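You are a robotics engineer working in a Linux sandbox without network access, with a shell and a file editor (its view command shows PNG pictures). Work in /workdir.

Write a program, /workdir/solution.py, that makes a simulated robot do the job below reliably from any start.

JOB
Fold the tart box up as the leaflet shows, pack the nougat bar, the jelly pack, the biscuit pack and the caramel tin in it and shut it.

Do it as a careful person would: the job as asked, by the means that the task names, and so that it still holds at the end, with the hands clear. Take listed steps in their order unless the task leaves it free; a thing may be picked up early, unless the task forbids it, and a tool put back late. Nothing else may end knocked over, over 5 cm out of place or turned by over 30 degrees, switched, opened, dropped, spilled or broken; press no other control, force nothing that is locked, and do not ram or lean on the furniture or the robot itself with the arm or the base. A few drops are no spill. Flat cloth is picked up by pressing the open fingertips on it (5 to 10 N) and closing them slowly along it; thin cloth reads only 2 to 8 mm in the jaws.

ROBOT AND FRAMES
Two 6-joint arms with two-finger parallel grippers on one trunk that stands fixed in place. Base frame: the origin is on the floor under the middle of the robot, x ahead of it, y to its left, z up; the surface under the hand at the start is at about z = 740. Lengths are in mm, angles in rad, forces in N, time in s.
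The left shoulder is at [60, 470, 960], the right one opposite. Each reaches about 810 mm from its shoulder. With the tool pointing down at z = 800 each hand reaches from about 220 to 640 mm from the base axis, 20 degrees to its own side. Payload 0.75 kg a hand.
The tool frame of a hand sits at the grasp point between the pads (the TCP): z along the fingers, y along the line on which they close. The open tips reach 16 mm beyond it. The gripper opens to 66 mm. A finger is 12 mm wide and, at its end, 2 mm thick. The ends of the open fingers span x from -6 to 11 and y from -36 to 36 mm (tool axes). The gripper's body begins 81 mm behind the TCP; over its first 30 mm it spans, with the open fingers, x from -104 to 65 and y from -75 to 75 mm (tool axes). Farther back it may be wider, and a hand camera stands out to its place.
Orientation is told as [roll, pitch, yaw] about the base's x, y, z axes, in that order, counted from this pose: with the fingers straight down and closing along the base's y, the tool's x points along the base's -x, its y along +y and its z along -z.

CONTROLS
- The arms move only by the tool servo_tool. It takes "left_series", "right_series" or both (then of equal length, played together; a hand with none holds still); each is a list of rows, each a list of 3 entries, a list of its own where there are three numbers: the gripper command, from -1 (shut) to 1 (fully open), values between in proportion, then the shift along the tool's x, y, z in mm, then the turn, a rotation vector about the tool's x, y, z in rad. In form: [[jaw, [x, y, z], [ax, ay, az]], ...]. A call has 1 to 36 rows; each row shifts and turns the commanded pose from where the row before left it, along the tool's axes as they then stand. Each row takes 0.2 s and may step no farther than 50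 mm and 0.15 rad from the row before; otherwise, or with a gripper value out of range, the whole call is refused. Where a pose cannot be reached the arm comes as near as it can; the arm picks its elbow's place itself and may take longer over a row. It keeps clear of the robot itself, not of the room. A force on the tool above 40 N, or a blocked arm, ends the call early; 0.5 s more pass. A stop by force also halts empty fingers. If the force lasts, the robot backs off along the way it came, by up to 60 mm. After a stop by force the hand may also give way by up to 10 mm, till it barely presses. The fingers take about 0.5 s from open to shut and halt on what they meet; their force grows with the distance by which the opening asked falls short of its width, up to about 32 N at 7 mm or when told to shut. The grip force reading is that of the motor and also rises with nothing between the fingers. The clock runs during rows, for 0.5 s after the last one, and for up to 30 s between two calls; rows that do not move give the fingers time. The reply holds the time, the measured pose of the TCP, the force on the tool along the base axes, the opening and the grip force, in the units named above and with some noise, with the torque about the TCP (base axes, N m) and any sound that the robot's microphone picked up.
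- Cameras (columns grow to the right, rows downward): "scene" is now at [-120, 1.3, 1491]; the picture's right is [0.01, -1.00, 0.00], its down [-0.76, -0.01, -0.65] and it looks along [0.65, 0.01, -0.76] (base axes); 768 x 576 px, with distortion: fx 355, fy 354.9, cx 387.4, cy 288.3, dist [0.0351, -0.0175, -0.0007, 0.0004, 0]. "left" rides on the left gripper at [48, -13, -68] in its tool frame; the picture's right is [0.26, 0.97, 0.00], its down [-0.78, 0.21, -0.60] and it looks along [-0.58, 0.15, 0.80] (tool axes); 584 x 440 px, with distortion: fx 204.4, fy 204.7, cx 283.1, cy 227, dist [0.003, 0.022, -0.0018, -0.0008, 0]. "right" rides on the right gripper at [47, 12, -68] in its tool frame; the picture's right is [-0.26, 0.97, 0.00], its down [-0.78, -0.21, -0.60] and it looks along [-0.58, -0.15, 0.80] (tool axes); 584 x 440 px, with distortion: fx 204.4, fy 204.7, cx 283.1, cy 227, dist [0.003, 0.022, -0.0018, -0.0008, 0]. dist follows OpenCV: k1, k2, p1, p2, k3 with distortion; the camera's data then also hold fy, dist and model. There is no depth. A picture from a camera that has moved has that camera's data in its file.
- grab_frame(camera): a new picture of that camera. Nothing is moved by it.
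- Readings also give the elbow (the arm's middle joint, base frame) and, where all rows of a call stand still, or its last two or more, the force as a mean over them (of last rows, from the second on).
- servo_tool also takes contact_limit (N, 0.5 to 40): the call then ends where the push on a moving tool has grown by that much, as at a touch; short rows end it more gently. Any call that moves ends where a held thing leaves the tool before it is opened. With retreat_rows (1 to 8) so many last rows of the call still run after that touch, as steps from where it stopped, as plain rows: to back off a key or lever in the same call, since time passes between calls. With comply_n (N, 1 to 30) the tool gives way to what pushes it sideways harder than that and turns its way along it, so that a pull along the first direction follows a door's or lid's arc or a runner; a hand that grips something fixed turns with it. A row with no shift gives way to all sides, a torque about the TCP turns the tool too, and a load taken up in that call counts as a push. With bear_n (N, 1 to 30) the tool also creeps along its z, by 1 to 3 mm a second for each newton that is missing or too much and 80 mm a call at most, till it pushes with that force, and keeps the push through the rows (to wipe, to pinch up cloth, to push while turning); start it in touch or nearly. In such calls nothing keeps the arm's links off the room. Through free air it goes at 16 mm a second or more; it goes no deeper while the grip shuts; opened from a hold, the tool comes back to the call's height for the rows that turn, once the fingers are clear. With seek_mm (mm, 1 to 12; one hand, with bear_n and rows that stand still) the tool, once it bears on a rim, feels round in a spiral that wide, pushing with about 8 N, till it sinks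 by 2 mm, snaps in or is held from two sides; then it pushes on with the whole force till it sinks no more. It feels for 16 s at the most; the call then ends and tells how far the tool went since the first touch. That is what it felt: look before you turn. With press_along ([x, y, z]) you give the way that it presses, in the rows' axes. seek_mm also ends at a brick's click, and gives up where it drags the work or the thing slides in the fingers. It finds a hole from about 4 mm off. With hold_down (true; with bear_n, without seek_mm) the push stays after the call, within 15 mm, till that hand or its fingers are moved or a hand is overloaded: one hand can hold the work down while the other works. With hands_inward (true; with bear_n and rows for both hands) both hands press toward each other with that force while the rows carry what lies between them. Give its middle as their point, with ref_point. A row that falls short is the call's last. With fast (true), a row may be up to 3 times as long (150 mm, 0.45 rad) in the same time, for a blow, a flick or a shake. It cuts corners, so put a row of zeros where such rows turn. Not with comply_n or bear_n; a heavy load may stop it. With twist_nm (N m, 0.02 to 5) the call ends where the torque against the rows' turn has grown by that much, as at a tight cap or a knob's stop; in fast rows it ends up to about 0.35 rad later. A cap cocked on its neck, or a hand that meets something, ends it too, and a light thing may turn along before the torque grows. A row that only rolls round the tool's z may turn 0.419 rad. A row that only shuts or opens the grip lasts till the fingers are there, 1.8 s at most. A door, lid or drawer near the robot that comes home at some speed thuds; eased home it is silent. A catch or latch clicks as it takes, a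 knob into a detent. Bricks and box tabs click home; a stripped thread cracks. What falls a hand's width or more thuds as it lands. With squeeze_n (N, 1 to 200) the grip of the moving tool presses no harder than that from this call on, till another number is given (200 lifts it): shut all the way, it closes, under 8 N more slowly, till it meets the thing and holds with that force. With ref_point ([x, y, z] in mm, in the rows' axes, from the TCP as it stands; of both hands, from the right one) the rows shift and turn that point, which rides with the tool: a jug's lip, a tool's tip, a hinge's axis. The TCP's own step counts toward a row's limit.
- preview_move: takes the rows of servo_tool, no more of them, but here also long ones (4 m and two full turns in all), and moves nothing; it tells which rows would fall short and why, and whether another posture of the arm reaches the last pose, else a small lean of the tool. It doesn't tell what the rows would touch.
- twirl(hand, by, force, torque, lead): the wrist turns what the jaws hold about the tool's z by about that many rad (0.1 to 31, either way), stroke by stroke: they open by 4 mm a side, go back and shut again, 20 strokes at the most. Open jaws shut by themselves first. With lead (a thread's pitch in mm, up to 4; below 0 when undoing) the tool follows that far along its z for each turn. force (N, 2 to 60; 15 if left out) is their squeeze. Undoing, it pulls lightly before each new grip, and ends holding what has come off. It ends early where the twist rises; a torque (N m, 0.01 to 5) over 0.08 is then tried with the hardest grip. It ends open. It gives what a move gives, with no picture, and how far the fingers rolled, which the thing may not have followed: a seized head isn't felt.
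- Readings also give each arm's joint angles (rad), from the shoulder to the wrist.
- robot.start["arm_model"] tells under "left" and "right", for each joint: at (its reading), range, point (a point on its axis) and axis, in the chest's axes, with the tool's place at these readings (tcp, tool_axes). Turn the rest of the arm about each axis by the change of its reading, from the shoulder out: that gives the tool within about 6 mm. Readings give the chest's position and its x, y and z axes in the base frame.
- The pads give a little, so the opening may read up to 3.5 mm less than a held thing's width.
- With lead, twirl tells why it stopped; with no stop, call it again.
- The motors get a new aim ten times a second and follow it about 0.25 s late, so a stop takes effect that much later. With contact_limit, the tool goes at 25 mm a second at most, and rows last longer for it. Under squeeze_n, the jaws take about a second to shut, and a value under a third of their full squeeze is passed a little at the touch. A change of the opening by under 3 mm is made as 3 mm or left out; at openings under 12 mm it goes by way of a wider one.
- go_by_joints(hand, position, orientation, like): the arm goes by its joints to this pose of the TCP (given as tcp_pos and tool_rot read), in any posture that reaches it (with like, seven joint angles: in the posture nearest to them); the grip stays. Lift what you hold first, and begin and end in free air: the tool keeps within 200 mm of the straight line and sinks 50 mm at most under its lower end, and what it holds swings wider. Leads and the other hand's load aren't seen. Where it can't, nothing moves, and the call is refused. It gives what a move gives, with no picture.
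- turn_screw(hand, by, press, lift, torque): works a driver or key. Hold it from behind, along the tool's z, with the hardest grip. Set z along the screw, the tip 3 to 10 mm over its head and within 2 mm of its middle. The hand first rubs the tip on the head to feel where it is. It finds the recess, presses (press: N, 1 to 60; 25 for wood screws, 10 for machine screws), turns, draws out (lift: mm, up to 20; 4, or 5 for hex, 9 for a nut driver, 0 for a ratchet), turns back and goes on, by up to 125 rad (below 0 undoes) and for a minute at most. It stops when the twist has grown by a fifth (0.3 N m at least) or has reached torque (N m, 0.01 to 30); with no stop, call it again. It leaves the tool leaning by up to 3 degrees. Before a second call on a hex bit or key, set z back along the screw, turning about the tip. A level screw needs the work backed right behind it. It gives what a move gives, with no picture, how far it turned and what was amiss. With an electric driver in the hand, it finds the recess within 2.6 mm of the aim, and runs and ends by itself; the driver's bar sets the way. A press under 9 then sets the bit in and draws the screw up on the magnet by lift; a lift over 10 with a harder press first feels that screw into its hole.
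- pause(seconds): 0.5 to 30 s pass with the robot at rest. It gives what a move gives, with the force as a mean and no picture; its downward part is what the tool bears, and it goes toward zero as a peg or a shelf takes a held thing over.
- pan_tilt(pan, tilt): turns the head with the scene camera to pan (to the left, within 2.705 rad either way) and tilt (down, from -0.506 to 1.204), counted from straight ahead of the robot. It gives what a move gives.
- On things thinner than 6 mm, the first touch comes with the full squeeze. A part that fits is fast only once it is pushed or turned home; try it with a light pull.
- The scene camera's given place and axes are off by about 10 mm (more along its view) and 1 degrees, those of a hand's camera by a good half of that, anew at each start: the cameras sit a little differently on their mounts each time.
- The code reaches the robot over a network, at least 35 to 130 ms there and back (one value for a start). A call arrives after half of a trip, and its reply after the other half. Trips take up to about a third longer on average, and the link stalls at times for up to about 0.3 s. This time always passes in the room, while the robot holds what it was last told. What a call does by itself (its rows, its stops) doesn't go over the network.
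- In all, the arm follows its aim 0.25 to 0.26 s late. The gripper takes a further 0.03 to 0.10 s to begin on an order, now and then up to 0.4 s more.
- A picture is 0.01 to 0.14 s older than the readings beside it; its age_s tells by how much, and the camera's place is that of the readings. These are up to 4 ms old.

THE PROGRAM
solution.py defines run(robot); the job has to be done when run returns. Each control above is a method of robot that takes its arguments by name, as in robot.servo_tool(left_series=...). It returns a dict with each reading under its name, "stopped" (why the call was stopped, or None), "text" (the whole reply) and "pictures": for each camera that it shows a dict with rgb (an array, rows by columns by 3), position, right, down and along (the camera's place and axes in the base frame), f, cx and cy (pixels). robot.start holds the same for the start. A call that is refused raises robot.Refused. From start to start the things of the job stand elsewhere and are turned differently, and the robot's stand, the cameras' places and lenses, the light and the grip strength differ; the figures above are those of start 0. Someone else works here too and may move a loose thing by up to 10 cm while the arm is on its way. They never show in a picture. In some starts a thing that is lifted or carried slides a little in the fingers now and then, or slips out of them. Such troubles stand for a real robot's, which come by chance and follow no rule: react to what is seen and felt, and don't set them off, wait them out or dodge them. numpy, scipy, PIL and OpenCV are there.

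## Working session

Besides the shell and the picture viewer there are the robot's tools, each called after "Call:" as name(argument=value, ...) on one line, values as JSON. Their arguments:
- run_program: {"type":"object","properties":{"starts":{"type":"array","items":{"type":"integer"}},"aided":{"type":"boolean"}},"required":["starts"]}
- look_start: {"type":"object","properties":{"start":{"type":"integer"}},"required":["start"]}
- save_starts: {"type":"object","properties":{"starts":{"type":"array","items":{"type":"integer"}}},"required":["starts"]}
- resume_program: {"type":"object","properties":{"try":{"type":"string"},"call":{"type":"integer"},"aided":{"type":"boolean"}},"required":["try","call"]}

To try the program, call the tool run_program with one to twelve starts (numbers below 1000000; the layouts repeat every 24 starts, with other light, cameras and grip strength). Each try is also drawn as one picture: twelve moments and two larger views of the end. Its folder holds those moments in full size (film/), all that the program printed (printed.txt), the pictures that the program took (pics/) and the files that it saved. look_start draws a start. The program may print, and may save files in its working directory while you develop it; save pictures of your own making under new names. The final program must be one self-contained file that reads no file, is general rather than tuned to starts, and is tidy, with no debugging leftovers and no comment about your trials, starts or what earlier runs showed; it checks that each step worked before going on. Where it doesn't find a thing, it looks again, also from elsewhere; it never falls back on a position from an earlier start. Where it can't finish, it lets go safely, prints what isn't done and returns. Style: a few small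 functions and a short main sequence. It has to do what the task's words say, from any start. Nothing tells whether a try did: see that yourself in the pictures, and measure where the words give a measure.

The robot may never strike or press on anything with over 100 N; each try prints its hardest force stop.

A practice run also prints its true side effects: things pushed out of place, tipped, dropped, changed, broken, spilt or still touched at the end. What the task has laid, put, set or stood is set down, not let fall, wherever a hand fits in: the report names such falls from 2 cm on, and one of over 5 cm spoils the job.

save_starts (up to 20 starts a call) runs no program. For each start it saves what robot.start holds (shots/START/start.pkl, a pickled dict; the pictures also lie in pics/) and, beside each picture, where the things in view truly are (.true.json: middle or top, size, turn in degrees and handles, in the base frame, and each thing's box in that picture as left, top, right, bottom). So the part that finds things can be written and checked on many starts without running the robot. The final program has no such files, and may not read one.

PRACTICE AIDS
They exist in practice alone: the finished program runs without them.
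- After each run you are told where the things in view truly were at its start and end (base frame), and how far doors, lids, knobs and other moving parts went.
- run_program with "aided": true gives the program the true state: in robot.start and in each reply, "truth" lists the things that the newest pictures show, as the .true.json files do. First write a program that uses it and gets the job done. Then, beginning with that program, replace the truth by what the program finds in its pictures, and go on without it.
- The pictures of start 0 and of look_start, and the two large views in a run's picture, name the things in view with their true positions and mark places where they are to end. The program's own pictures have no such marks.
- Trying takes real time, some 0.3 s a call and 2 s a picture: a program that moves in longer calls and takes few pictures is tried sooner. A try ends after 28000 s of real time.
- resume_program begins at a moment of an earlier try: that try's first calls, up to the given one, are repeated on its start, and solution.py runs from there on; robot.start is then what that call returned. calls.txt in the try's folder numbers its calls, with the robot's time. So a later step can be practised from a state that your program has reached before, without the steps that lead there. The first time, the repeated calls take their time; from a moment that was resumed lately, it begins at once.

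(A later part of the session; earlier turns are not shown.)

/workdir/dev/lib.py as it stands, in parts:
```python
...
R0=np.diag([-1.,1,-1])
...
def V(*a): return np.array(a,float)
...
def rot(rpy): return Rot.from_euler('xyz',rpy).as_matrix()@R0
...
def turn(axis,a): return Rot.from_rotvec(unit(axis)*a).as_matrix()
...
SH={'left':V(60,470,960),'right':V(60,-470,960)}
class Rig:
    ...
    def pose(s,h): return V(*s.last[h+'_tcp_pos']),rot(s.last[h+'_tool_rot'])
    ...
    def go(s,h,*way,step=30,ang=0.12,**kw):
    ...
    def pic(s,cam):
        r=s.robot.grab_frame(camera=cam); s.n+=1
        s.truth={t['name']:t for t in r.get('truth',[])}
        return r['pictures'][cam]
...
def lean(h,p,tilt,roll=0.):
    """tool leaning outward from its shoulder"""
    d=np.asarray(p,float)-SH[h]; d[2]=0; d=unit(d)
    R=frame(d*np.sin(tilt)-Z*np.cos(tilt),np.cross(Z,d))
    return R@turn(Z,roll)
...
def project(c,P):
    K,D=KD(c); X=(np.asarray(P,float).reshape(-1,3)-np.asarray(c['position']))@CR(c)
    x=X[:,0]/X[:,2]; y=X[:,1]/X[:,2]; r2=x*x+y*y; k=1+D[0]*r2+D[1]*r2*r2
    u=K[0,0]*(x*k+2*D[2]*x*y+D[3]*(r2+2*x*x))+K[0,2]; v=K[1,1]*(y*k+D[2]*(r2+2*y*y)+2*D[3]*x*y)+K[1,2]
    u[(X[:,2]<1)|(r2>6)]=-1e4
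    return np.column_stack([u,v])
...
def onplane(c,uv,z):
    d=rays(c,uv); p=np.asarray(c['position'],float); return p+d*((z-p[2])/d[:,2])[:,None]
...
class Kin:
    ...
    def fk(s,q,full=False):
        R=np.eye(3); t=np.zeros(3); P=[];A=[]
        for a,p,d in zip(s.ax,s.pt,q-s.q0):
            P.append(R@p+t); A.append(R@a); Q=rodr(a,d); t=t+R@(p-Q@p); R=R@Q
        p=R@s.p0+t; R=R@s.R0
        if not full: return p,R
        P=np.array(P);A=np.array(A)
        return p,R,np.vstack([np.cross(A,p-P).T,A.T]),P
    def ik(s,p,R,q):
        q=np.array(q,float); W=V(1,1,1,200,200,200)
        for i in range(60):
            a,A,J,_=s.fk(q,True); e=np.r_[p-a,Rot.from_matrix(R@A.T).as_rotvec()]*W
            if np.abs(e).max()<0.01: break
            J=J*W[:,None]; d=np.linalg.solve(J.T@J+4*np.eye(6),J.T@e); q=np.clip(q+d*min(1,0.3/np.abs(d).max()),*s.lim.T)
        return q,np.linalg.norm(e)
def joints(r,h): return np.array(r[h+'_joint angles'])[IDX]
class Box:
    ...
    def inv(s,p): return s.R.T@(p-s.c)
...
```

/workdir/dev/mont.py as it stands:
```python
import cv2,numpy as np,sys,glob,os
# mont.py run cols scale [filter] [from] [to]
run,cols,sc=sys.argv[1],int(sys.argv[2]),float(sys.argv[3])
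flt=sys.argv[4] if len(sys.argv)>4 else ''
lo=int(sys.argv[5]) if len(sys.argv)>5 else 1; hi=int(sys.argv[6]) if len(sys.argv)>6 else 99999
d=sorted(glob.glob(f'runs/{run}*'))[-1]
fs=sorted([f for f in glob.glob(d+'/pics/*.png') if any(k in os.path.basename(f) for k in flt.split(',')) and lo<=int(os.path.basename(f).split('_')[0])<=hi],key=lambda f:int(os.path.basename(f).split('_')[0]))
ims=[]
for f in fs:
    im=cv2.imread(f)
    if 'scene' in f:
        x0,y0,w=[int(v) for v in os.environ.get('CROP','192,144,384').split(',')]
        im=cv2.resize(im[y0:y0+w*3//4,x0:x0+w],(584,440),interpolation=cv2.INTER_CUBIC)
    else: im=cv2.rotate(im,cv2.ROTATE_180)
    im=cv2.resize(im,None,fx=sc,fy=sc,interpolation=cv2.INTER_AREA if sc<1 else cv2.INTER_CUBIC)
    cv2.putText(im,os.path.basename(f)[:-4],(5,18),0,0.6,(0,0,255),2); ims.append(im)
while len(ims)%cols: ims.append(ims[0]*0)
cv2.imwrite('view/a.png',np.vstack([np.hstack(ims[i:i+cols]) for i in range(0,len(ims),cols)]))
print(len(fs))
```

```bash
cd /workdir; head -44 runs/008_start18/printed.txt | cut -c1-250; python3 dev/mont.py 008 2 1.2 right 1 20
```

```text
[12] [0. 0. 0.] left p [430.2 417.6 761.3] p-cmd [ 3.4 -2.8  5.6] drot [-0.5 -0.8 -0.2] F [ 0.1 -1.4  3.7] w 0.0 25.4
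[13] [ -0.  -0. -10.] left p [430.4 418.2 756.8] p-cmd [ 3.6 -2.2 11.1] drot [-0.5 -0.9 -0.2] F [-8.9  1.7 26.2] w 0.0 26.4
  !! 14 stopped in row 3 (left hand): the force on the tool passed its limit at 52 N (the readings are from after the stop); the commanded pose is now the measured one ['stops so far: 1, the hardest at 52 N', 'stopped in row 3 (left hand): the force 
[14] [ -0.  -0. -20.] left p [430.5 416.9 757.3] p-cmd [ 3.7 -3.5 21.6] drot [-0.4 -1.2 -0.2] F [-1.3  0.8  3.1] w 0.0 0.1
  !! 15 None ['stops so far: 1, the hardest at 52 N']
[15] [ -0.  -0. -30.] left p [431.4 416.9 756.8] p-cmd [ 4.6 -3.5 31.1] drot [-0.4 -1.5 -0.3] F [-13.8   1.7  26. ] w 0.0 0.3
  !! 16 stopped in row 3 (left hand): the force on the tool passed its limit at 48 N (the readings are from after the stop); the commanded pose is now the measured one ['stops so far: 2, the hardest at 52 N', 'stopped in row 3 (left hand): the force 
[16] [ -0.  -0. -45.] left p [431.2 416.7 757.2] p-cmd [ 4.4 -3.7 46.5] drot [-0.3 -1.6 -0.1] F [-2.4  0.3 10.4] w 0.0 0.0
  !! 17 stopped in row 4 (left hand): the force on the tool passed its limit at 44 N (the readings are from after the stop); the commanded pose is now the measured one ['stops so far: 3, the hardest at 52 N', 'stopped in row 4 (left hand): the force 
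[17] [ -0.  -0. -60.] left p [432.9 416.7 757.4] p-cmd [ 6.1 -3.7 61.7] drot [-0.2 -2.1 -0.1] F [-3.6 -1.2  8. ] w 0.0 0.1
  !! 18 None ['stops so far: 3, the hardest at 52 N']
[18] [  9.9  -1.3 -60. ] left p [442.7 415.  760.9] p-cmd [ 5.9 -4.1 65.2] drot [-0.2 -2.6 -0.1] F [-4.7  0.8  2.1] w 0.0 0.1
  !! 19 None ['stops so far: 3, the hardest at 52 N']
[19] [ -9.9   1.3 -60. ] left p [429.1 417.1 757.6] p-cmd [12.2 -4.7 61.9] drot [-0.2 -2.8 -0.2] F [10.6 -1.2  0.5] w 0.0 0.0
  !! 20 None ['stops so far: 3, the hardest at 52 N']
[20] [  1.3   9.9 -60. ] left p [435.1 425.3 760.6] p-cmd [ 6.9 -5.  64.9] drot [-0.1 -2.6 -0.3] F [-6.5  0.5  3. ] w 0.0 0.1
  !! 21 None ['stops so far: 3, the hardest at 52 N']
[21] [ -1.3  -9.9 -60. ] left p [432.9 407.4 760.5] p-cmd [ 7.4 -3.1 64.8] drot [-0.2 -2.6 -0. ] F [-4.   0.4  1.4] w 0.0 0.0
  !! 22 None ['stops so far: 3, the hardest at 52 N']
[22] [ -0.  -0. -60.] left p [434.1 414.7 760.7] p-cmd [ 7.3 -5.7 65. ] drot [-0.1 -2.6 -0.3] F [-2.1 -1.5  3.7] w 0.0 0.0
  !! 23 None ['stops so far: 3, the hardest at 52 N']
[23] [ -0.  -0. -40.] left p [428.8 415.8 768.6] p-cmd [ 2.  -4.6 52.9] drot [ 0.  -1.2 -0.3] F [ 4.2  0.  -6.3] w 0.0 0.1
  !! 24 None ['stops so far: 3, the hardest at 52 N']
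[24] [ -0.  -0. -20.] left p [427.9 416.5 787.7] p-cmd [ 1.1 -3.9 52. ] drot [ 0.1 -1.1 -0.3] F [ 2.8 -1.6 -6.7] w 0.0 0.1
  !! 25 None ['stops so far: 3, the hardest at 52 N']
[25] [0. 0. 0.] left p [425.1 417.4 807.1] p-cmd [-1.7 -3.  51.4] drot [ 0.2 -0.7 -0.3] F [-1.2 -0.1 -5.3] w 0.0 0.0
  !! 26 None ['stops so far: 3, the hardest at 52 N']
[26] [ 0.  0. 20.] left p [424.1 417.5 825.8] p-cmd [-2.7 -2.9 50.1] drot [ 0.2 -0.7 -0.3] F [ 0.7  0.1 -6.5] w 0.0 0.1
  !! 27 None ['stops so far: 3, the hardest at 52 N']
[27] [ 0.  0. 40.] left p [423.7 417.3 845.4] p-cmd [-3.1 -3.1 49.7] drot [ 0.2 -0.7 -0.3] F [ 1.1 -0.8 -6.3] w 0.0 0.1
  !! 28 None ['stops so far: 3, the hardest at 52 N']
  !! 29 None ['stops so far: 3, the hardest at 52 N']
  !! 30 None ['stops so far: 3, the hardest at 52 N']
[30] [0. 0. 0.] left p [556.3 280.2 822.9] p-cmd [ 4.7 -3.  69.7] drot [-0.1 -2.8 -0.3] F [-0.2 -0.3  3.6] w 0.0 0.1
  !! 31 None ['stops so far: 3, the hardest at 52 N']
[31] [ -0.  -0. -10.] left p [556.5 280.1 814.1] p-cmd [ 4.9 -3.1 70.9] drot [-0.1 -2.8 -0.2] F [ 0.  -0.3  3.7] w 0.0 0.1
  !! 32 None ['stops so far: 3, the hardest at 52 N']
[32] [ -0.  -0. -20.] left p [556.8 280.1 804. ] p-cmd [ 5.2 -3.1 70.8] drot [-0.1 -2.8 -0.3] F [0.8 0.3 3.3] w 0.0 0.1
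  !! 33 None ['stops so far: 3, the hardest at 52 N']
[33] [ -0.  -0. -30.] left p [555.1 280.4 792.1] p-cmd [ 3.5 -2.8 68.9] drot [-0.1 -2.1 -0.2] F [-4.7  1.7  2.9] w 0.0 0.1
  !! 34 None ['stops so far: 3, the hardest at 52 N']
[34] [ -0.  -0. -45.] left p [555.7 280.2 776.7] p-cmd [ 4.1 -3.  68.5] drot [-0.1 -2.  -0.2] F [-5.1  2.7  4.1] w 0.0 0.1
  !! 35 None ['stops so far: 3, the hardest at 52 N']
[35] [ -0.  -0. -60.] left p [556.4 280.2 761.7] p-cmd [ 4.8 -3.  68.5] drot [-0.1 -1.9 -0.3] F [-5.2  3.   4.2] w 0.0 0.0
4
```

View /workdir/view/a.png

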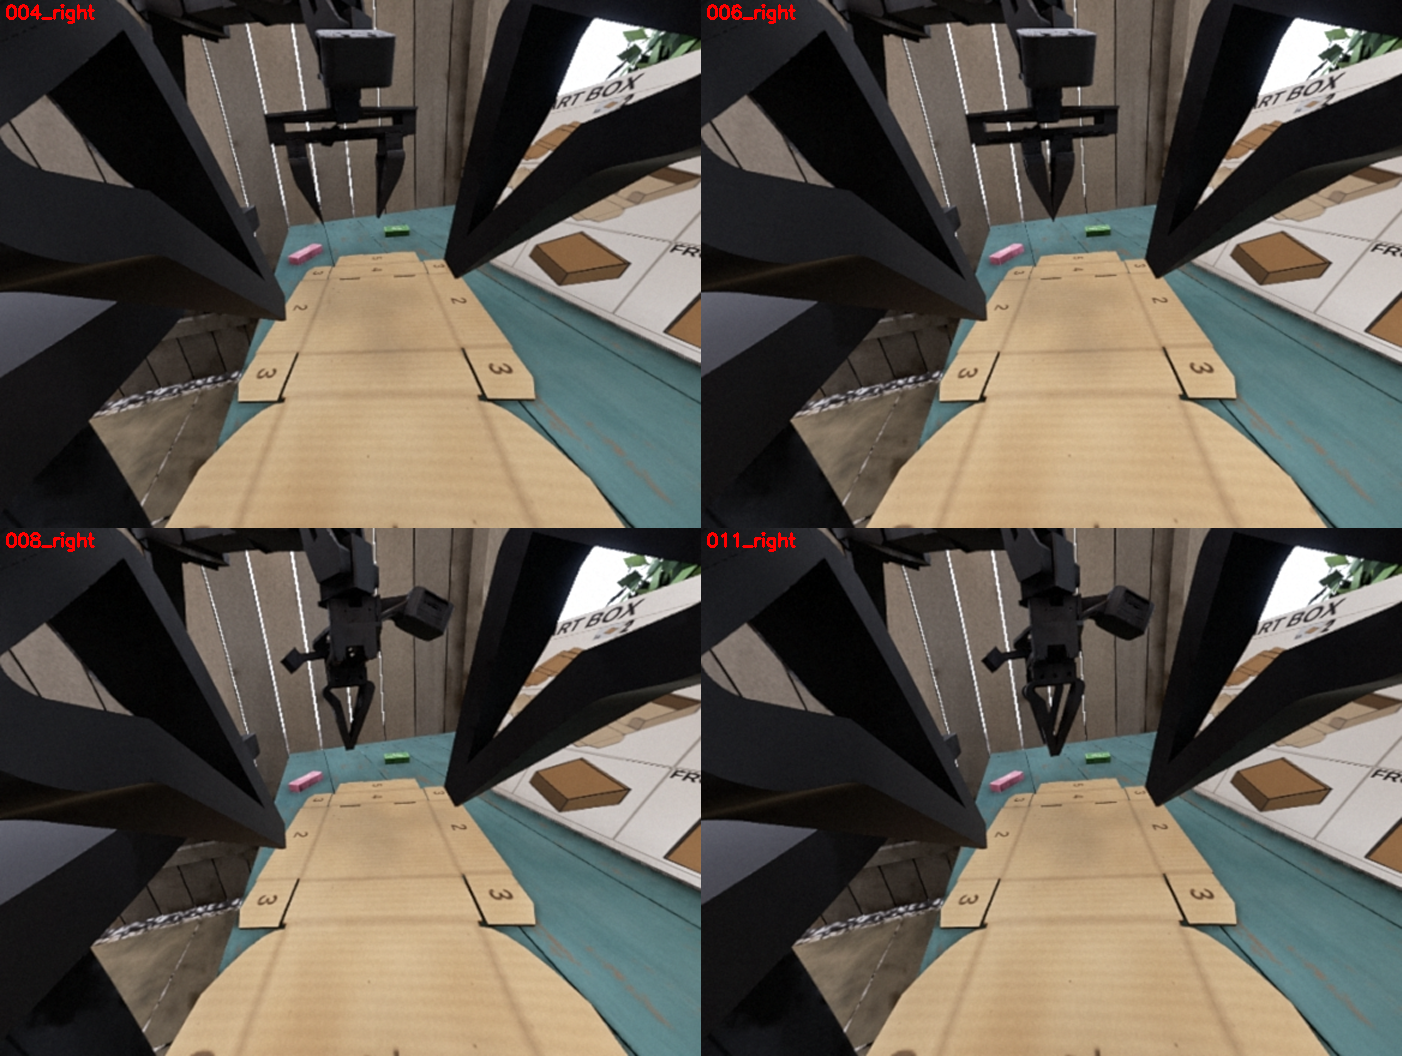

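```bash
cd /workdir; cat > solution.py <<'E'
import sys; sys.path.insert(0,'/workdir/dev')
from lib import *
def run(robot):
    g=Rig(robot); log=[]; K={h:Kin(robot.start,h) for h in SH}; rng=np.random.default_rng(int(robot.start['left_tcp_pos'][0]*10))
    park={'left':V(300,430,1000),'right':V(300,-430,1000)}
    for h in SH: g.go(h,(park[h],R0,1))
    pics=[]
    for tilt in (0.85,): 
        robot.pan_tilt(pan=0,tilt=tilt); pics.append(g.pic('scene'))
    for h,sg in (('left',1),('right',-1)):
        k=K[h]; n=0
        while n<16:
            P=V(rng.uniform(300,540),sg*rng.uniform(-60,260),rng.uniform(810,880))
            R=lean(h,P,rng.uniform(0.0,0.9)); R=turn(Z,rng.uniform(-0.7,0.7))@R@turn(Z,rng.uniform(-0.8,0.8))
            q0=joints(g.last,h); q,e=k.ik(P,R,q0)
            if e>0.5 or q[2]<0.5 or abs(q[3])>1.4 or q[4]<0.15: continue
            rows,_,_=g.rows(h,[(P,R)])
            if 'every row' not in robot.preview_move(**{h+'_series':rows})['text']: continue
            g.go(h,(P,R)); n+=1
            for rep in range(3):
                qa=k.ik(*g.pose(h),joints(g.last,h))[0]; qc=k.ik(*g.cmd[h],qa)[0]
                d=rng.choice([-1,1],6)*V(.025,.055,.035,.06,.04,.06)
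                tg=k.fk(qc+d)
                if tg[0][2]<800: d[1]*=-1; tg=k.fk(qc+d)
                rows,_,_=g.rows(h,[tg],step=10)
                if 'every row' not in robot.preview_move(**{h+'_series':rows})['text']: continue
                g.go(h,tg,step=10)
                qb=k.ik(*g.pose(h),joints(g.last,h))[0]
                log.append(dict(h=h,qa=qa,qb=qb,qc=qc+d,d=d,F=g.last[h+'_wrist_force'],T=g.last[h+'_ft_torque'],pose=g.pose(h)))
            log[-1]['pic']=g.pic(h)
        for jaw in (0.3,-0.3,-1,1):
            g.go(h,(*g.cmd[h],jaw)); log.append(dict(h=h,jaw=g.last[h+'_grip_width'],pose=g.pose(h),pic=g.pic(h)))
        g.go(h,(park[h],R0))
    pickle.dump(dict(log=log,start=robot.start,scene=pics),open('log.pkl','wb'))
E
```

```text
(no output)
```

Call:
run_program(starts=[8,21,4], aided=true)

```text
start 8: the program ran to its end; ended at 258 s after 310 calls; force stops 0; side effects: none; picture: runs/009_start8/film.png
truly, at the start (base frame, mm): tart box middle [411.0, -15.0, 741.0], turned 179.0 degrees; nougat bar middle [474.0, 265.0, 749.0], turned 162.0 degrees; tart box inside top [411.0, -17.0, 743.0], turned 179.0 degrees; jelly pack middle [404.0, 405.0, 749.0], turned -178.0 degrees; biscuit pack middle [661.0, -417.0, 749.0], turned 159.0 degrees; caramel tin middle [392.0, -438.0, 749.0], turned 29.0 degrees; tart box back wall middle [410.0, -132.0, 741.0], turned to -0.0 degrees (shut 90.0, open 0.0); tart box lid middle [408.0, -244.0, 741.0], turned to 0.0 degrees (shut 90.0, open 0.0); tart box right back ear middle [298.0, -131.0, 741.0], turned to 0.0 degrees (shut 90.0, open 0.0); tart box right lid wing middle [306.0, -247.0, 741.0], turned to 0.0 degrees (shut 90.0, open 0.0); tart box left lid wing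 middle [510.0, -249.0, 741.0], turned to 0.0 degrees (shut 90.0, open 0.0); tart box left back ear middle [522.0, -133.0, 741.0], turned to 0.0 degrees (shut 90.0, open 0.0); tart box lid flap middle [407.0, -352.0, 741.0], turned to 0.0 degrees (shut 90.0, open 0.0); tart box right side middle [299.0, -14.0, 741.0], turned to 0.0 degrees (shut 90.0, open 0.0); tart box right front ear middle [300.0, 104.0, 741.0], turned to -0.0 degrees (shut 90.0, open 0.0); tart box wall top middle [413.0, 131.0, 741.0], turned to -0.0 degrees (shut 90.0, open 0.0)
truly, at the end (base frame, mm): tart box middle [411.0, -15.0, 741.0], turned 179.0 degrees; nougat bar middle [474.0, 265.0, 749.0], turned 162.0 degrees; tart box inside top [411.0, -17.0, 743.0], turned 179.0 degrees; jelly pack middle [404.0, 405.0, 749.0], turned -178.0 degrees; biscuit pack middle [661.0, -417.0, 749.0], turned 159.0 degrees; caramel tin middle [392.0, -438.0, 749.0], turned 29.0 degrees; tart box lid flap middle [407.0, -352.0, 741.0], turned to 0.0 degrees (shut 90.0, open 0.0); tart box right lid wing middle [306.0, -247.0, 741.0], turned to 0.0 degrees (shut 90.0, open 0.0); tart box lid middle [408.0, -244.0, 741.0], turned to 0.0 degrees (shut 90.0, open 0.0); tart box left lid wing middle [510.0, -249.0, 741.0], turned to 0.0 degrees (shut 90.0, open 0.0); tart box inner wall middle [413.0, 159.0, 741.0], turned to 0.0 degrees (shut 90.0, open 0.0); tart box right back ear middle [298.0, -131.0, 741.0], turned to 0.0 degrees (shut 90.0, open 0.0); tart box back wall middle [410.0, -132.0, 741.0], turned to -0.0 degrees (shut 90.0, open 0.0); tart box wall top middle [413.0, 131.0, 741.0], turned to -0.0 degrees (shut 90.0, open 0.0); tart box right front ear middle [300.0, 104.0, 741.0], turned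 to -0.0 degrees (shut 90.0, open 0.0); tart box front wall middle [412.0, 102.0, 741.0], turned to -0.0 degrees (shut 90.0, open 0.0)
truly, parts that move: tart box back wall turns from 90 (shut) to 0 (open) degrees: -0 at the start, -0 to -0 on the way, -0 at the end; tart box lid turns from 90 (shut) to 0 (open) degrees: 0 at the start, 0 to 0 on the way, 0 at the end; tart box right back ear turns from 90 (shut) to 0 (open) degrees: 0 at the start, 0 to 0 on the way, 0 at the end; tart box right lid wing turns from 90 (shut) to 0 (open) degrees: 0 at the start, 0 to 0 on the way, 0 at the end; tart box left lid wing turns from 90 (shut) to 0 (open) degrees: 0 at the start, 0 to 0 on the way, 0 at the end; tart box left back ear turns from 90 (shut) to 0 (open) degrees: 0 at the start, 0 to 0 on the way, 0 at the end; tart box lid flap turns from 90 (shut) to 0 (open) degrees: 0 at the start, 0 to 0 on the way, 0 at the end; tart box right side turns from 90 (shut) to 0 (open) degrees: 0 at the start, 0 to 0 on the way, 0 at the end

start 21: the program ran to its end; ended at 267 s after 310 calls; force stops 0; side effects: none; picture: runs/009_start21/film.png
truly, at the start (base frame, mm): tart box middle [459.0, 6.0, 741.0], turned -170.0 degrees; nougat bar middle [436.0, 375.0, 749.0], turned -77.0 degrees; tart box inside top [459.0, 4.0, 743.0], turned -170.0 degrees; jelly pack middle [598.0, 345.0, 749.0], turned -168.0 degrees; biscuit pack middle [491.0, -494.0, 749.0], turned -168.0 degrees; caramel tin middle [323.0, -387.0, 749.0], turned 152.0 degrees; tart box right back ear middle [368.0, -128.0, 741.0], turned to 0.0 degrees (shut 90.0, open 0.0); tart box right front ear middle [328.0, 102.0, 741.0], turned to -0.0 degrees (shut 90.0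, open 0.0); tart box right side middle [348.0, -13.0, 741.0], turned to 0.0 degrees (shut 90.0, open 0.0); tart box wall top middle [434.0, 150.0, 741.0], turned to -0.0 degrees (shut 90.0, open 0.0); tart box inner wall middle [429.0, 178.0, 741.0], turned to 0.0 degrees (shut 90.0, open 0.0); tart box front wall middle [439.0, 121.0, 741.0], turned to -0.0 degrees (shut 90.0, open 0.0); tart box right lid wing middle [398.0, -241.0, 741.0], turned to 0.0 degrees (shut 90.0, open 0.0); tart box back wall middle [479.0, -110.0, 741.0], turned to -0.0 degrees (shut 90.0, open 0.0); tart box lid middle [498.0, -220.0, 741.0], turned to 0.0 degrees (shut 90.0, open 0.0); tart box left front ear middle [549.0, 141.0, 741.0], turned to -0.0 degrees (shut 90.0, open 0.0)
truly, at the end (base frame, mm): tart box middle [459.0, 6.0, 741.0], turned -170.0 degrees; nougat bar middle [436.0, 375.0, 749.0], turned -77.0 degrees; tart box inside top [459.0, 4.0, 743.0], turned -170.0 degrees; jelly pack middle [598.0, 345.0, 749.0], turned -168.0 degrees; biscuit pack middle [491.0, -494.0, 749.0], turned -168.0 degrees; caramel tin middle [323.0, -387.0, 749.0], turned 152.0 degrees; tart box right lid wing middle [398.0, -241.0, 741.0], turned to 0.0 degrees (shut 90.0, open 0.0); tart box lid flap middle [516.0, -326.0, 741.0], turned to 0.0 degrees (shut 90.0, open 0.0); tart box lid middle [498.0, -220.0, 741.0], turned to 0.0 degrees (shut 90.0, open 0.0); tart box inner wall middle [429.0, 178.0, 741.0], turned to 0.0 degrees (shut 90.0, open 0.0); tart box right back ear middle [368.0, -128.0, 741.0], turned to 0.0 degrees (shut 90.0, open 0.0); tart box wall top middle [434.0, 150.0, 741.0], turned to -0.0 degrees (shut 90.0, open 0.0); tart box right front ear middle [328.0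, 102.0, 741.0], turned to -0.0 degrees (shut 90.0, open 0.0); tart box front wall middle [439.0, 121.0, 741.0], turned to -0.0 degrees (shut 90.0, open 0.0); tart box back wall middle [479.0, -110.0, 741.0], turned to -0.0 degrees (shut 90.0, open 0.0); tart box left lid wing middle [599.0, -206.0, 741.0], turned to 0.0 degrees (shut 90.0, open 0.0)
truly, parts that move: tart box right back ear turns from 90 (shut) to 0 (open) degrees: 0 at the start, 0 to 0 on the way, 0 at the end; tart box right front ear turns from 90 (shut) to 0 (open) degrees: -0 at the start, -0 to -0 on the way, -0 at the end; tart box right side turns from 90 (shut) to 0 (open) degrees: 0 at the start, 0 to 0 on the way, 0 at the end; tart box wall top turns from 90 (shut) to 0 (open) degrees: -0 at the start, -0 to -0 on the way, -0 at the end; tart box inner wall turns from 90 (shut) to 0 (open) degrees: 0 at the start, 0 to 0 on the way, 0 at the end; tart box front wall turns from 90 (shut) to 0 (open) degrees: -0 at the start, -0 to -0 on the way, -0 at the end; tart box right lid wing turns from 90 (shut) to 0 (open) degrees: 0 at the start, 0 to 0 on the way, 0 at the end; tart box back wall turns from 90 (shut) to 0 (open) degrees: -0 at the start, -0 to -0 on the way, -0 at the end

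start 4: the program ran to its end; ended at 245 s after 310 calls; force stops 0; side effects: none; picture: runs/009_start4/film.png
truly, at the start (base frame, mm): tart box middle [409.0, -28.0, 741.0], turned 17.0 degrees; nougat bar middle [403.0, 474.0, 749.0], turned 122.0 degrees; tart box inside top [408.0, -26.0, 743.0], turned 17.0 degrees; jelly pack middle [504.0, 400.0, 749.0], turned -31.0 degrees; biscuit pack middle [449.0, -349.0, 749.0], turned 43.0 degrees; caramel tin middle [296.0, -332.0, 749.0], turned -113.0 degrees; tart box left front ear middle [336.0, -173.0, 741.0], turned to -0.0 degrees (shut 90.0, open 0.0); tart box left side middle [301.0, -61.0, 741.0], turned to 0.0 degrees (shut 90.0, open 0.0); tart box front wall middle [443.0, -140.0, 741.0], turned to -0.0 degrees (shut 90.0, open 0.0); tart box wall top middle [452.0, -167.0, 741.0], turned to -0.0 degrees (shut 90.0, open 0.0); tart box right lid wing middle [437.0, 225.0, 741.0], turned to 0.0 degrees (shut 90.0, open 0.0); tart box lid middle [341.0, 191.0, 741.0], turned to 0.0 degrees (shut 90.0, open 0.0); tart box inner wall middle [460.0, -194.0, 741.0], turned to 0.0 degrees (shut 90.0, open 0.0); tart box lid flap middle [309.0, 294.0, 741.0], turned to 0.0 degrees (shut 90.0, open 0.0); tart box back wall middle [374.0, 84.0, 741.0], turned to -0.0 degrees (shut 90.0, open 0.0); tart box right back ear middle [481.0, 117.0, 741.0], turned to 0.0 degrees (shut 90.0, open 0.0)
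truly, at the end (base frame, mm): tart box middle [409.0, -28.0, 741.0], turned 17.0 degrees; nougat bar middle [403.0, 474.0, 749.0], turned 122.0 degrees; tart box inside top [408.0, -26.0, 743.0], turned 17.0 degrees; jelly pack middle [504.0, 400.0, 749.0], turned -31.0 degrees; biscuit pack middle [449.0, -349.0, 749.0], turned 43.0 degrees; caramel tin middle [296.0, -332.0, 749.0], turned -113.0 degrees; tart box lid flap middle [309.0, 294.0, 741.0], turned to 0.0 degrees (shut 90.0, open 0.0); tart box lid middle [341.0, 191.0, 741.0], turned to 0.0 degrees (shut 90.0, open 0.0); tart box right lid wing middle [437.0, 225.0, 741.0], turned to 0.0 degrees (shut 90.0, open 0.0); tart box left front ear middle [336.0, -173.0, 741.0], turned to -0.0 degrees (shut 90.0, open 0.0); tart box left lid wing middle [243.0, 165.0, 741.0], turned to 0.0 degrees (shut 90.0, open 0.0); tart box inner wall middle [460.0, -194.0, 741.0], turned to 0.0 degrees (shut 90.0, open 0.0); tart box wall top middle [452.0, -167.0, 741.0], turned to -0.0 degrees (shut 90.0, open 0.0); tart box front wall middle [443.0, -140.0, 741.0], turned to -0.0 degrees (shut 90.0, open 0.0); tart box back wall middle [374.0, 84.0, 741.0], turned to -0.0 degrees (shut 90.0, open 0.0); tart box right back ear middle [481.0, 117.0, 741.0], turned to 0.0 degrees (shut 90.0, open 0.0)
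truly, parts that move: tart box left front ear turns from 90 (shut) to 0 (open) degrees: -0 at the start, -0 to -0 on the way, -0 at the end; tart box left side turns from 90 (shut) to 0 (open) degrees: 0 at the start, 0 to 0 on the way, 0 at the end; tart box front wall turns from 90 (shut) to 0 (open) degrees: -0 at the start, -0 to -0 on the way, -0 at the end; tart box wall top turns from 90 (shut) to 0 (open) degrees: -0 at the start, -0 to -0 on the way, -0 at the end; tart box right lid wing turns from 90 (shut) to 0 (open) degrees: 0 at the start, 0 to 0 on the way, 0 at the end; tart box lid turns from 90 (shut) to 0 (open) degrees: 0 at the start, 0 to 0 on the way, 0 at the end; tart box inner wall turns from 90 (shut) to 0 (open) degrees: 0 at the start, 0 to 0 on the way, 0 at the end; tart box lid flap turns from 90 (shut) to 0 (open) degrees: 0 at the start, 0 to 0 on the way, 0 at the end
```

```bash
cd /workdir; cat > dev/fric.py <<'E'
import sys; sys.path.insert(0,'dev')
from lib import *
np.set_printoptions(precision=1)
for s in (8,21,4):
    D=pickle.load(open(f'runs/009_start{s}/log.pkl','rb'))
    for h in SH:
        k=Kin(D['start'],h); L=[l for l in D['log'] if l['h']==h and 'qb' in l]
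        out=[]
        for j in range(6):
            A=[];b=[]
            for l in L:
                mv=l['qb'][j]-l['qa'][j]
                if abs(mv)<0.008 or np.sign(mv)!=np.sign(l['d'][j]): continue
                p,R,J,P=k.fk(l['qb'],True)
                # gravity lever of a mass at the wrist centre
                lev=np.cross(J[3:,j],(P[4] if j<4 else p)-P[j])[2]*-1/500
                sg=np.sign(mv); A.append([1,sg,lev,sg*abs(lev)] if j in(1,2,4) else [1,sg]); b.append((l['qb'][j]-l['qc'][j])*1000)
            A=np.array(A);b=np.array(b); x=np.linalg.lstsq(A,b,rcond=None)[0]
            out.append(f'j{j} {x} sd{np.std(A@x-b):.1f}')
        print(s,h,' '.join(out))
E
python3 dev/fric.py
```

```text
8 left j0 [-1.8 -2.7] sd1.6 j1 [-11.7  -7.9  23.4 -14.9] sd2.9 j2 [ 11.6 -23.1 -25.1  34.2] sd6.8 j3 [ 3.1 -6. ] sd9.4 j4 [  5.2  -1.8 -14.8 -21.9] sd4.8 j5 [-2.9 -2.4] sd8.5
8 right j0 [-1.8 -2.7] sd1.6 j1 [-21.8 -11.   33.9 -10.3] sd2.6 j2 [ 18.7 -21.2 -38.8  29. ] sd5.6 j3 [ 5.3 -2.5] sd8.8 j4 [  4.3  -3.5 -17.1  -8.2] sd4.5 j5 [-7.1 -2.7] sd7.7
21 left j0 [ 1.1 -3.1] sd1.7 j1 [ -9.1  -8.6  21.8 -13.9] sd2.9 j2 [ 10.2  -8.1 -20.4  -2. ] sd4.8 j3 [ 0.6 -3.8] sd9.6 j4 [-0.2 -6.3  4.2 13.6] sd3.9 j5 [ 2.  -1.4] sd9.7
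21 right j0 [ 0.1 -3. ] sd1.4 j1 [-24.8 -10.4  40.2 -12.3] sd2.6 j2 [ 14.7  -5.8 -37.2  -0.7] sd3.9 j3 [ 1.6 -3.7] sd9.3 j4 [ 3.  -2.7 16.5 -2.5] sd4.0 j5 [-2.7 -3.5] sd8.8
4 left j0 [ 0.2 -2.8] sd1.8 j1 [-21.4 -10.7  33.1 -10.3] sd2.2 j2 [  8.2 -15.4 -18.1  14.2] sd2.9 j3 [-0.1 -2.9] sd7.0 j4 [ 5.1 -1.7  7.3 -4.4] sd2.5 j5 [ 0.2 -3.3] sd7.1
4 right j0 [-1.2 -2.4] sd2.0 j1 [-25.8  -7.4  36.5 -14.6] sd2.4 j2 [ 29.7 -13.8 -60.7  10.2] sd4.0 j3 [ 3.6 -3.2] sd12.4 j4 [ 2.  -6.2 36.4 17.3] sd5.6 j5 [-6.  -5.5] sd11.4
```

```bash
cd /workdir; cat > dev/vis.py <<'E'
import sys; sys.path.insert(0,'/workdir/dev')
from lib import *
from scipy.ndimage import map_coordinates, gaussian_filter
from scipy.optimize import least_squares
T=2.7
HALF=[(0,-199.7),(27,-199.7),(27,-202.7),(60,-202.7),(60,-199.7),(82,-199.7),(82,-149.5),(86.5,-149.5),(86.5,-147),(125,-147),(136.5,-130),(136.5,-88.2),(138,-88.2),(138,88.2),
 (136.5,88.2),(136.5,128),(125,146),(86.5,146),(82,146),(100,152),(115,170),(125,195),(125,293),(82,308),(82,315.8),(78,315.8),(66,357.6),(0,357.6)]
def outline(half=HALF): return np.array(half[:-1]+[(-x,y) for x,y in half[::-1][:-1]],float)
def samples(poly,step=6,minlen=14):
    P=[];N=[];I=[]
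    for i,(a,b) in enumerate(zip(poly,np.roll(poly,-1,0))):
        L=np.linalg.norm(b-a)
        if L<minlen: continue
        t=(b-a)/L
        for s in np.linspace(3,L-3,max(2,int(L/step))): P.append(a+t*s); N.append((t[1],-t[0])); I.append(i)
    return np.array(P),np.array(N),np.array(I)
def feat(rgb):
    im=cv2.GaussianBlur(rgb.astype(np.float32),(0,0),0.7)
    return im[...,0]-im[...,2], im.sum(2)/3
def moved(c,x):
    R=Rot.from_rotvec(x[3:]).as_matrix(); d=dict(c); d['position']=c['position']+x[:3]
    for k in('right','down','along'): d[k]=R@c[k]
    return d
def fitflat(c,B,poly=None,ranges=(30,14,6,3)):
    P,N,I=samples(outline() if poly is None else poly); f,g=feat(c['rgb']); x=np.zeros(6); H,W=f.shape
    Nw=np.c_[N,0*N[:,0]]@B.R.T
    for rg in ranges:
        cc=moved(c,x); Pw=B.c+np.c_[P,0*P[:,0]]@B.R.T
        Pw[:,2]+=np.where(((cc['position']-Pw)*Nw).sum(1)>0,T*0.5,T)
        u=project(cc,Pw); t=project(cc,Pw+np.cross(Z,Nw))-u; n=np.c_[t[:,1],-t[:,0]]; n/=np.linalg.norm(n,axis=1)[:,None]+1e-9
        n*=np.sign(((project(cc,Pw+Nw)-u)*n).sum(1))[:,None]
        s=np.arange(-rg-3,rg+3.01,0.5); S=u[:,None]+s[None,:,None]*n[:,None]
        F=map_coordinates(f,[S[...,1],S[...,0]],order=1,cval=np.nan); 
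        a=F[:,:-12];b=F[:,12:]; gr=F[:,4:-8]-F[:,8:-4]
        ok=(a>25)&(b<-8); sc=np.where(ok,gr,-1); sc[np.isnan(sc)]=-1; j=sc.argmax(1); good=sc.max(1)>15
        ii=np.arange(len(j)); jm=np.clip(j,1,gr.shape[1]-2); y0,y1,y2=gr[ii,jm-1],gr[ii,jm],gr[ii,jm+1]
        off=s[6:-6][jm]+np.clip(np.nan_to_num(0.25*(y0-y2)/(y0-2*y1+y2-1e-9)),-.25,.25); tgt=u+off[:,None]*n
        if good.sum()<25: return None
        fun=lambda x: np.r_[((project(moved(c,x),Pw[good])-tgt[good])*n[good]).sum(1),x[:3]/30,x[3:]/0.1]
        r=least_squares(fun,x,loss='cauchy',f_scale=max(0.5,rg/8),x_scale=[1,1,1,.005,.005,.005]); x=r.x
    cc=moved(c,x); res=r.fun[:-6]
    cov=np.linalg.inv(r.jac.T@r.jac)*0.25
    back=np.array([B.inv(onplane(cc,[t],z)[0]) for t,z in zip(tgt[good],Pw[good][:,2])])[:,:2]
    return dict(x=x,c=cc,res=res,n=good.sum(),cov=cov,back=back,I=I[good],d=((back-P[good])*N[good]).sum(1),P=P[good])
def truebox(truth):
    Tn={t['name']:t for t in truth}; M={'tart box':(0,0),'tart box back wall':(0,117.3),'tart box front wall':(0,-117.3),'tart box inner wall':(0,-174.6),'tart box lid':(0,229.2),'tart box lid flap':(0,336.7),'tart box wall top':(0,-146.2),
      'tart box left back ear':(-112,116.7),'tart box right back ear':(112,116.7),'tart box left front ear':(-112.1,-117.5),'tart box right front ear':(112.1,-117.5),'tart box left lid wing':(-101.9,232.7),'tart box right lid wing':(101.9,232.7),'tart box left side':(-112.2,0),'tart box right side':(112.2,0)}
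    a=np.array([M[k] for k in M if k in Tn]); b=np.array([Tn[k]['centre'][:2] for k in M if k in Tn]); a0=a-a.mean(0); b0=b-b.mean(0)
    yaw=np.arctan2((a0[:,0]*b0[:,1]-a0[:,1]*b0[:,0]).sum(),(a0*b0).sum()); R=turn(Z,yaw)[:2,:2]
    return Box(b.mean(0)-R@a.mean(0),np.degrees(yaw))
E
cat > dev/pnp.py <<'E'
from vis import *
import matplotlib
E
cat > dev/pnp.py <<'E'
from vis import *
out=[]; acc=None; X,Y=np.meshgrid(np.arange(-150,150,.35),np.arange(-215,370,.35),indexing='ij'); stack=[]
for s in (8,21,4):
    D=pickle.load(open(f'runs/009_start{s}/log.pkl','rb')); B=truebox(D['start']['truth'])
    for l in D['log']:
        if 'pic' not in l or 'qb' not in l: continue
        r=fitflat(l['pic'],B)
        if r is None: print('none'); continue
        p,R=l['pose']; dR=Rot.from_rotvec(r['x'][3:]).as_matrix(); tp=p+16*R[:,2]
        dt=r['c']['position']+dR@(tp-l['pic']['position'])-tp
        r.update(s=s,h=l['h'],q=l['qb'],pose=l['pose'],pic=l['pic'],d_=l['d']); out.append(r)
        if s==8: print(s,l['h'],r['n'],'rms%.2f'%np.median(abs(r['res'])),'dcam',r['x'][:3],'rot(tool)',R.T@np.degrees(r['x'][3:]),'dtip',dt,'sd',np.sqrt(np.diag(r['cov']))[:3])
        if np.median(abs(r['res']))<0.6 and r['n']>80:
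            uv=project(r['c'],B.c+np.stack([X,Y,X*0+T],-1)@B.R.T).reshape(*X.shape,2).astype(np.float32)
            im=cv2.remap(l['pic']['rgb'],uv[...,0],uv[...,1],cv2.INTER_LINEAR).astype(np.float32)
            dist=np.linalg.norm(B.c+np.stack([X,Y,X*0],-1)@B.R.T-r['c']['position'],axis=-1)
            w=(cv2.erode((im.sum(2)>170).astype(np.uint8),np.ones((15,15)))>0)*(150/dist)**6+1e-9
            acc=(im*w[...,None],w) if acc is None else (acc[0]+im*w[...,None],acc[1]+w)
pickle.dump(out,open('dev/pnp.pkl','wb'))
im=(acc[0]/acc[1][...,None]).astype(np.uint8)[...,::-1].copy(); cv2.imwrite('dev/blank.png',im)
o=outline(); cv2.polylines(im,[np.int32(np.c_[(o[:,1]+215)/.35,(o[:,0]+150)/.35].round())],True,(0,0,255),1)
cv2.imwrite('view/a.png',im)
E
PYTHONPATH=dev python3 dev/pnp.py
```

```text
Traceback (most recent call last):
  File "/workdir/dev/pnp.py", line 1, in <module>
    from vis import *
  File "/workdir/dev/vis.py", line 2, in <module>
    from lib import *
  File "/workdir/dev/lib.py", line 1, in <module>
    import numpy as np, cv2, pickle
ModuleNotFoundError: No module named 'cv2'
```

View /workdir/view/a.png

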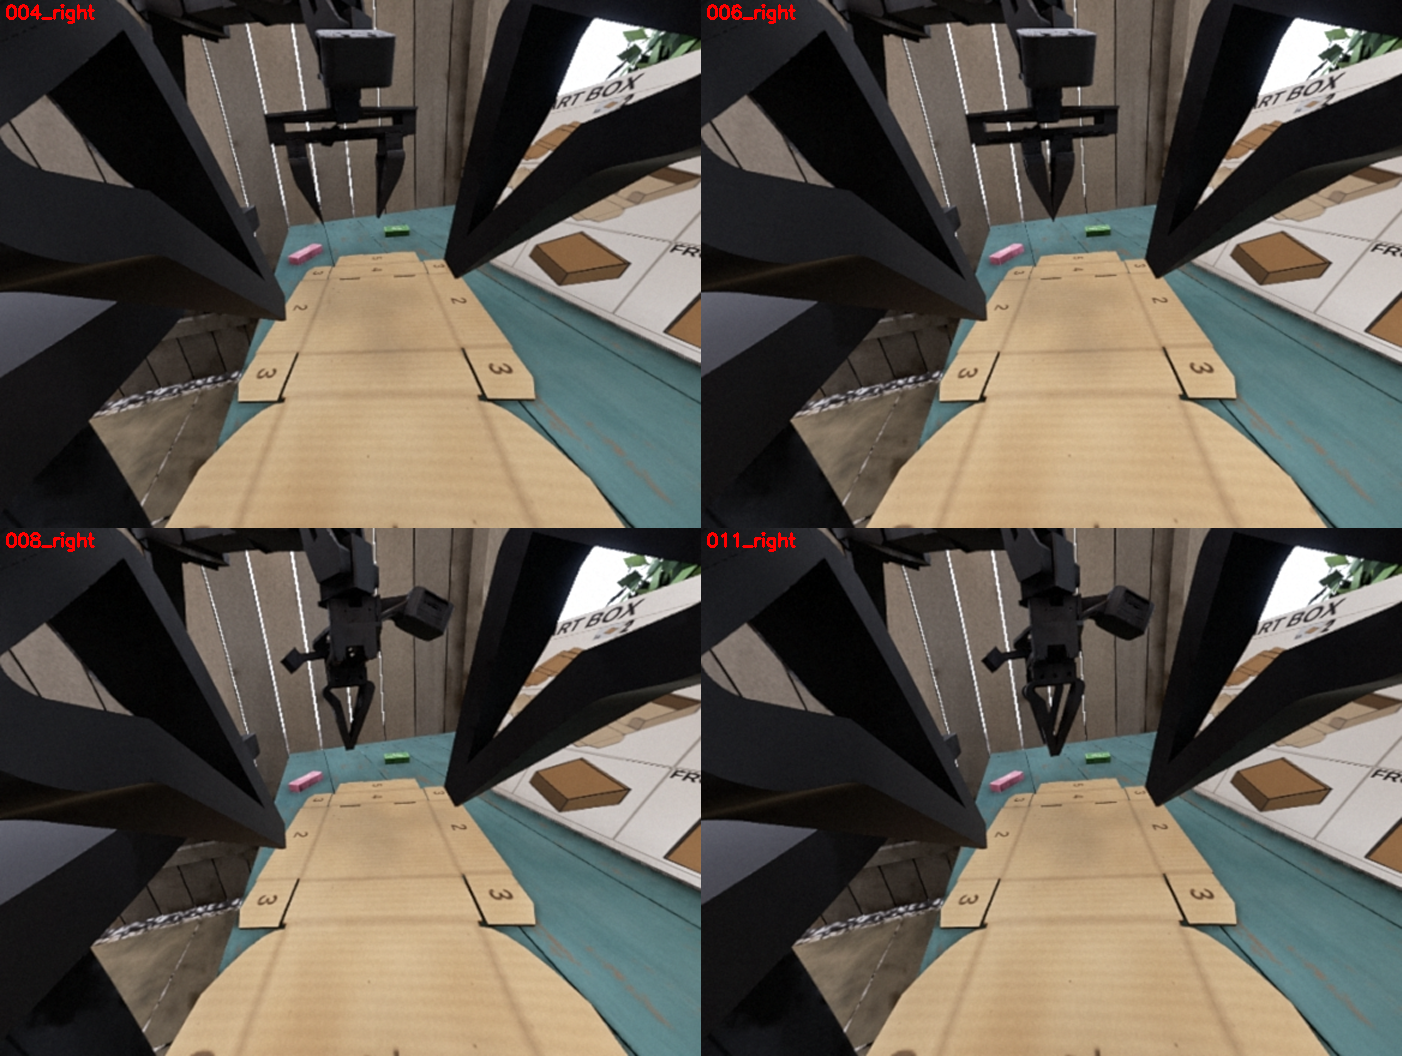

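```bash
cd /workdir; rm -f view/a.png; python3 dev/pnp.py
```

```text
8 left 114 rms0.14 dcam [-9.5 -1.5  4.1] rot(tool) [ 1.9 -3.3 -0.5] dtip [-10.6  -5.7   7.7] sd [0.9 1.  0.6]
8 left 151 rms0.11 dcam [-5.3 12.3  5. ] rot(tool) [-3.6  2.1 -0.8] dtip [ 0.9 15.1  4.3] sd [1.3 0.5 0.8]
8 left 117 rms0.19 dcam [-5.9 -0.3  2.8] rot(tool) [ 1.2 -3.7 -0.1] dtip [-3.8 -4.6  7.2] sd [0.8 0.6 0.4]
8 left 39 rms0.17 dcam [-3.3 -6.6  0. ] rot(tool) [ 1.6  1.8 -0.6] dtip [-4.5 -8.8 -2.8] sd [8.4 9.1 6.3]
8 left 128 rms0.12 dcam [-3.5 -2.2  2.9] rot(tool) [-2.4 -3.  -0.3] dtip [-0.5 -6.   7.2] sd [0.8 1.6 0.5]
8 left 77 rms0.18 dcam [-4.4 -9.3  8.5] rot(tool) [ 3.2  0.8 -0.5] dtip [ -5.  -13.6   7.2] sd [1.  0.9 0.6]
8 left 64 rms0.22 dcam [ -9.6 -21.9  12.8] rot(tool) [ 1.3  1.2 -2. ] dtip [-11.3 -21.8  10.9] sd [1.1 4.3 2.1]
8 left 73 rms0.13 dcam [ 3.1  3.1 -9.1] rot(tool) [-1.8 -3.4 -0.2] dtip [ 7.2  5.2 -4.4] sd [2.7 2.7 6.1]
8 left 110 rms0.13 dcam [-0.4 -3.4  1.5] rot(tool) [ 0.3 -3.8 -0. ] dtip [-0.6 -8.6  5. ] sd [1.1 1.1 1.4]
8 left 119 rms0.14 dcam [-6.4  1.6  3.2] rot(tool) [-0.  -3.8  0.3] dtip [-6.2 -3.4  7.2] sd [1.3 0.7 0.2]
8 left 124 rms0.10 dcam [0.2 4.7 3.2] rot(tool) [-4.  -0.  -0.3] dtip [6.  3.9 4.7] sd [0.7 1.2 0.2]
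8 left 117 rms0.13 dcam [ 1.5  6.  -1.2] rot(tool) [ 0.  -3.7 -0.2] dtip [4.9 6.6 3.9] sd [1.4 1.6 1.3]
8 left 57 rms0.08 dcam [-1.7 -1.8 -1.3] rot(tool) [ 1.5 -4.1 -0.3] dtip [-1.7 -5.9  4.2] sd [5.1 3.3 7.1]
8 left 102 rms0.16 dcam [-157.7  -43.    20.8] rot(tool) [-9.5  2.4 -8.2] dtip [-143.9  -26.9   21.8] sd [2.6 6.6 2.5]
8 left 86 rms0.24 dcam [-9.9 -7.4 12.2] rot(tool) [ 3.1  2.4 -1.3] dtip [-11.8 -12.1   9.6] sd [0.4 0.3 0.7]
8 left 122 rms0.10 dcam [-4.5 -0.   3.8] rot(tool) [-2.1 -3.2  0.3] dtip [-3.3 -4.5  8.2] sd [1.4 1.3 0.4]
8 right 84 rms0.18 dcam [-2.7  1.4 -3.5] rot(tool) [ 0.8  0.  -3.6] dtip [-4.4  2.5 -3.7] sd [1.3 1.5 1. ]
8 right 41 rms0.10 dcam [ 5.3  8.4 -0. ] rot(tool) [-0.3  0.8 -3.2] dtip [ 5.5 11.7  0.5] sd [6.1 4.5 8.6]
8 right 95 rms0.13 dcam [-2.1  5.6 -5.9] rot(tool) [ 0.2 -0.5 -4. ] dtip [-2.9  8.9 -6.1] sd [1.1 0.6 0.8]
8 right 61 rms0.17 dcam [-8.8  9.7  3.2] rot(tool) [ 0.6 -0.1 -3.3] dtip [-8.9 11.4  4.3] sd [3.2 6.7 1.8]
8 right 55 rms0.12 dcam [ -8.    9.5 -40.8] rot(tool) [  6.  -10.2  -3.4] dtip [ -0.6  11.4 -23.1] sd [2.3 1.6 6.5]
8 right 55 rms0.15 dcam [-3.6  9.6 -9.1] rot(tool) [ 0.5 -1.7 -3.8] dtip [-1.  11.7 -6.5] sd [1.7 1.7 1.5]
8 right 57 rms0.18 dcam [ 10.   17.1 -13.2] rot(tool) [ 3.  -0.1 -1.2] dtip [  9.4  13.7 -12.6] sd [2.9 2.  1.8]
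8 right 153 rms0.17 dcam [-6.   6.1 -5.9] rot(tool) [ 1.3  0.6 -3.7] dtip [-7.2  6.7 -6.1] sd [1.5 0.5 0.7]
8 right 70 rms0.30 dcam [  7.1  17.  -18.1] rot(tool) [ 4.7  0.6 -2. ] dtip [  7.4  11.7 -17.5] sd [3.8 0.9 3.4]
8 right 64 rms0.24 dcam [  7.2  19.5 -12.1] rot(tool) [ 4.  -0.8 -2.9] dtip [  8.1  15.7 -10.6] sd [2.8 1.2 3.9]
8 right 50 rms0.13 dcam [ 17.2   7.2 -34.8] rot(tool) [-2.9 -2.3 -2.5] dtip [ 14.1  14.  -33.6] sd [ 9.5  2.1 18.2]
8 right 70 rms0.27 dcam [-10.3   7.2 -14.5] rot(tool) [ 0.5 -3.1 -4.6] dtip [-6.7  9.8 -9.3] sd [13.3  1.7  6.5]
8 right 77 rms0.15 dcam [-3.9  3.6 -9.4] rot(tool) [ 1.5 -0.1 -3.5] dtip [-4.2  4.8 -9. ] sd [3.4 1.7 3.9]
8 right 68 rms0.29 dcam [-4.3 -0.8 -5.6] rot(tool) [ 0.9  1.  -3.3] dtip [-4.9 -2.  -6.6] sd [1.2 1.2 0.7]
8 right 84 rms0.19 dcam [-0.  11.1 -5.6] rot(tool) [ 0.3 -0.8 -3.8] dtip [ 1.7 13.3 -3.4] sd [2.5 0.7 1.8]
8 right 37 rms0.15 dcam [-15.3   2.6   2.5] rot(tool) [ 2.   0.4 -3.8] dtip [-15.6   2.8   2.7] sd [6.4 2.5 1.9]
none
none
none/workdir/dev/pnp.py:14: RuntimeWarning: overflow encountered in cast
  uv=project(r['c'],B.c+np.stack([X,Y,X*0+T],-1)@B.R.T).reshape(*X.shape,2).astype(np.float32)
```

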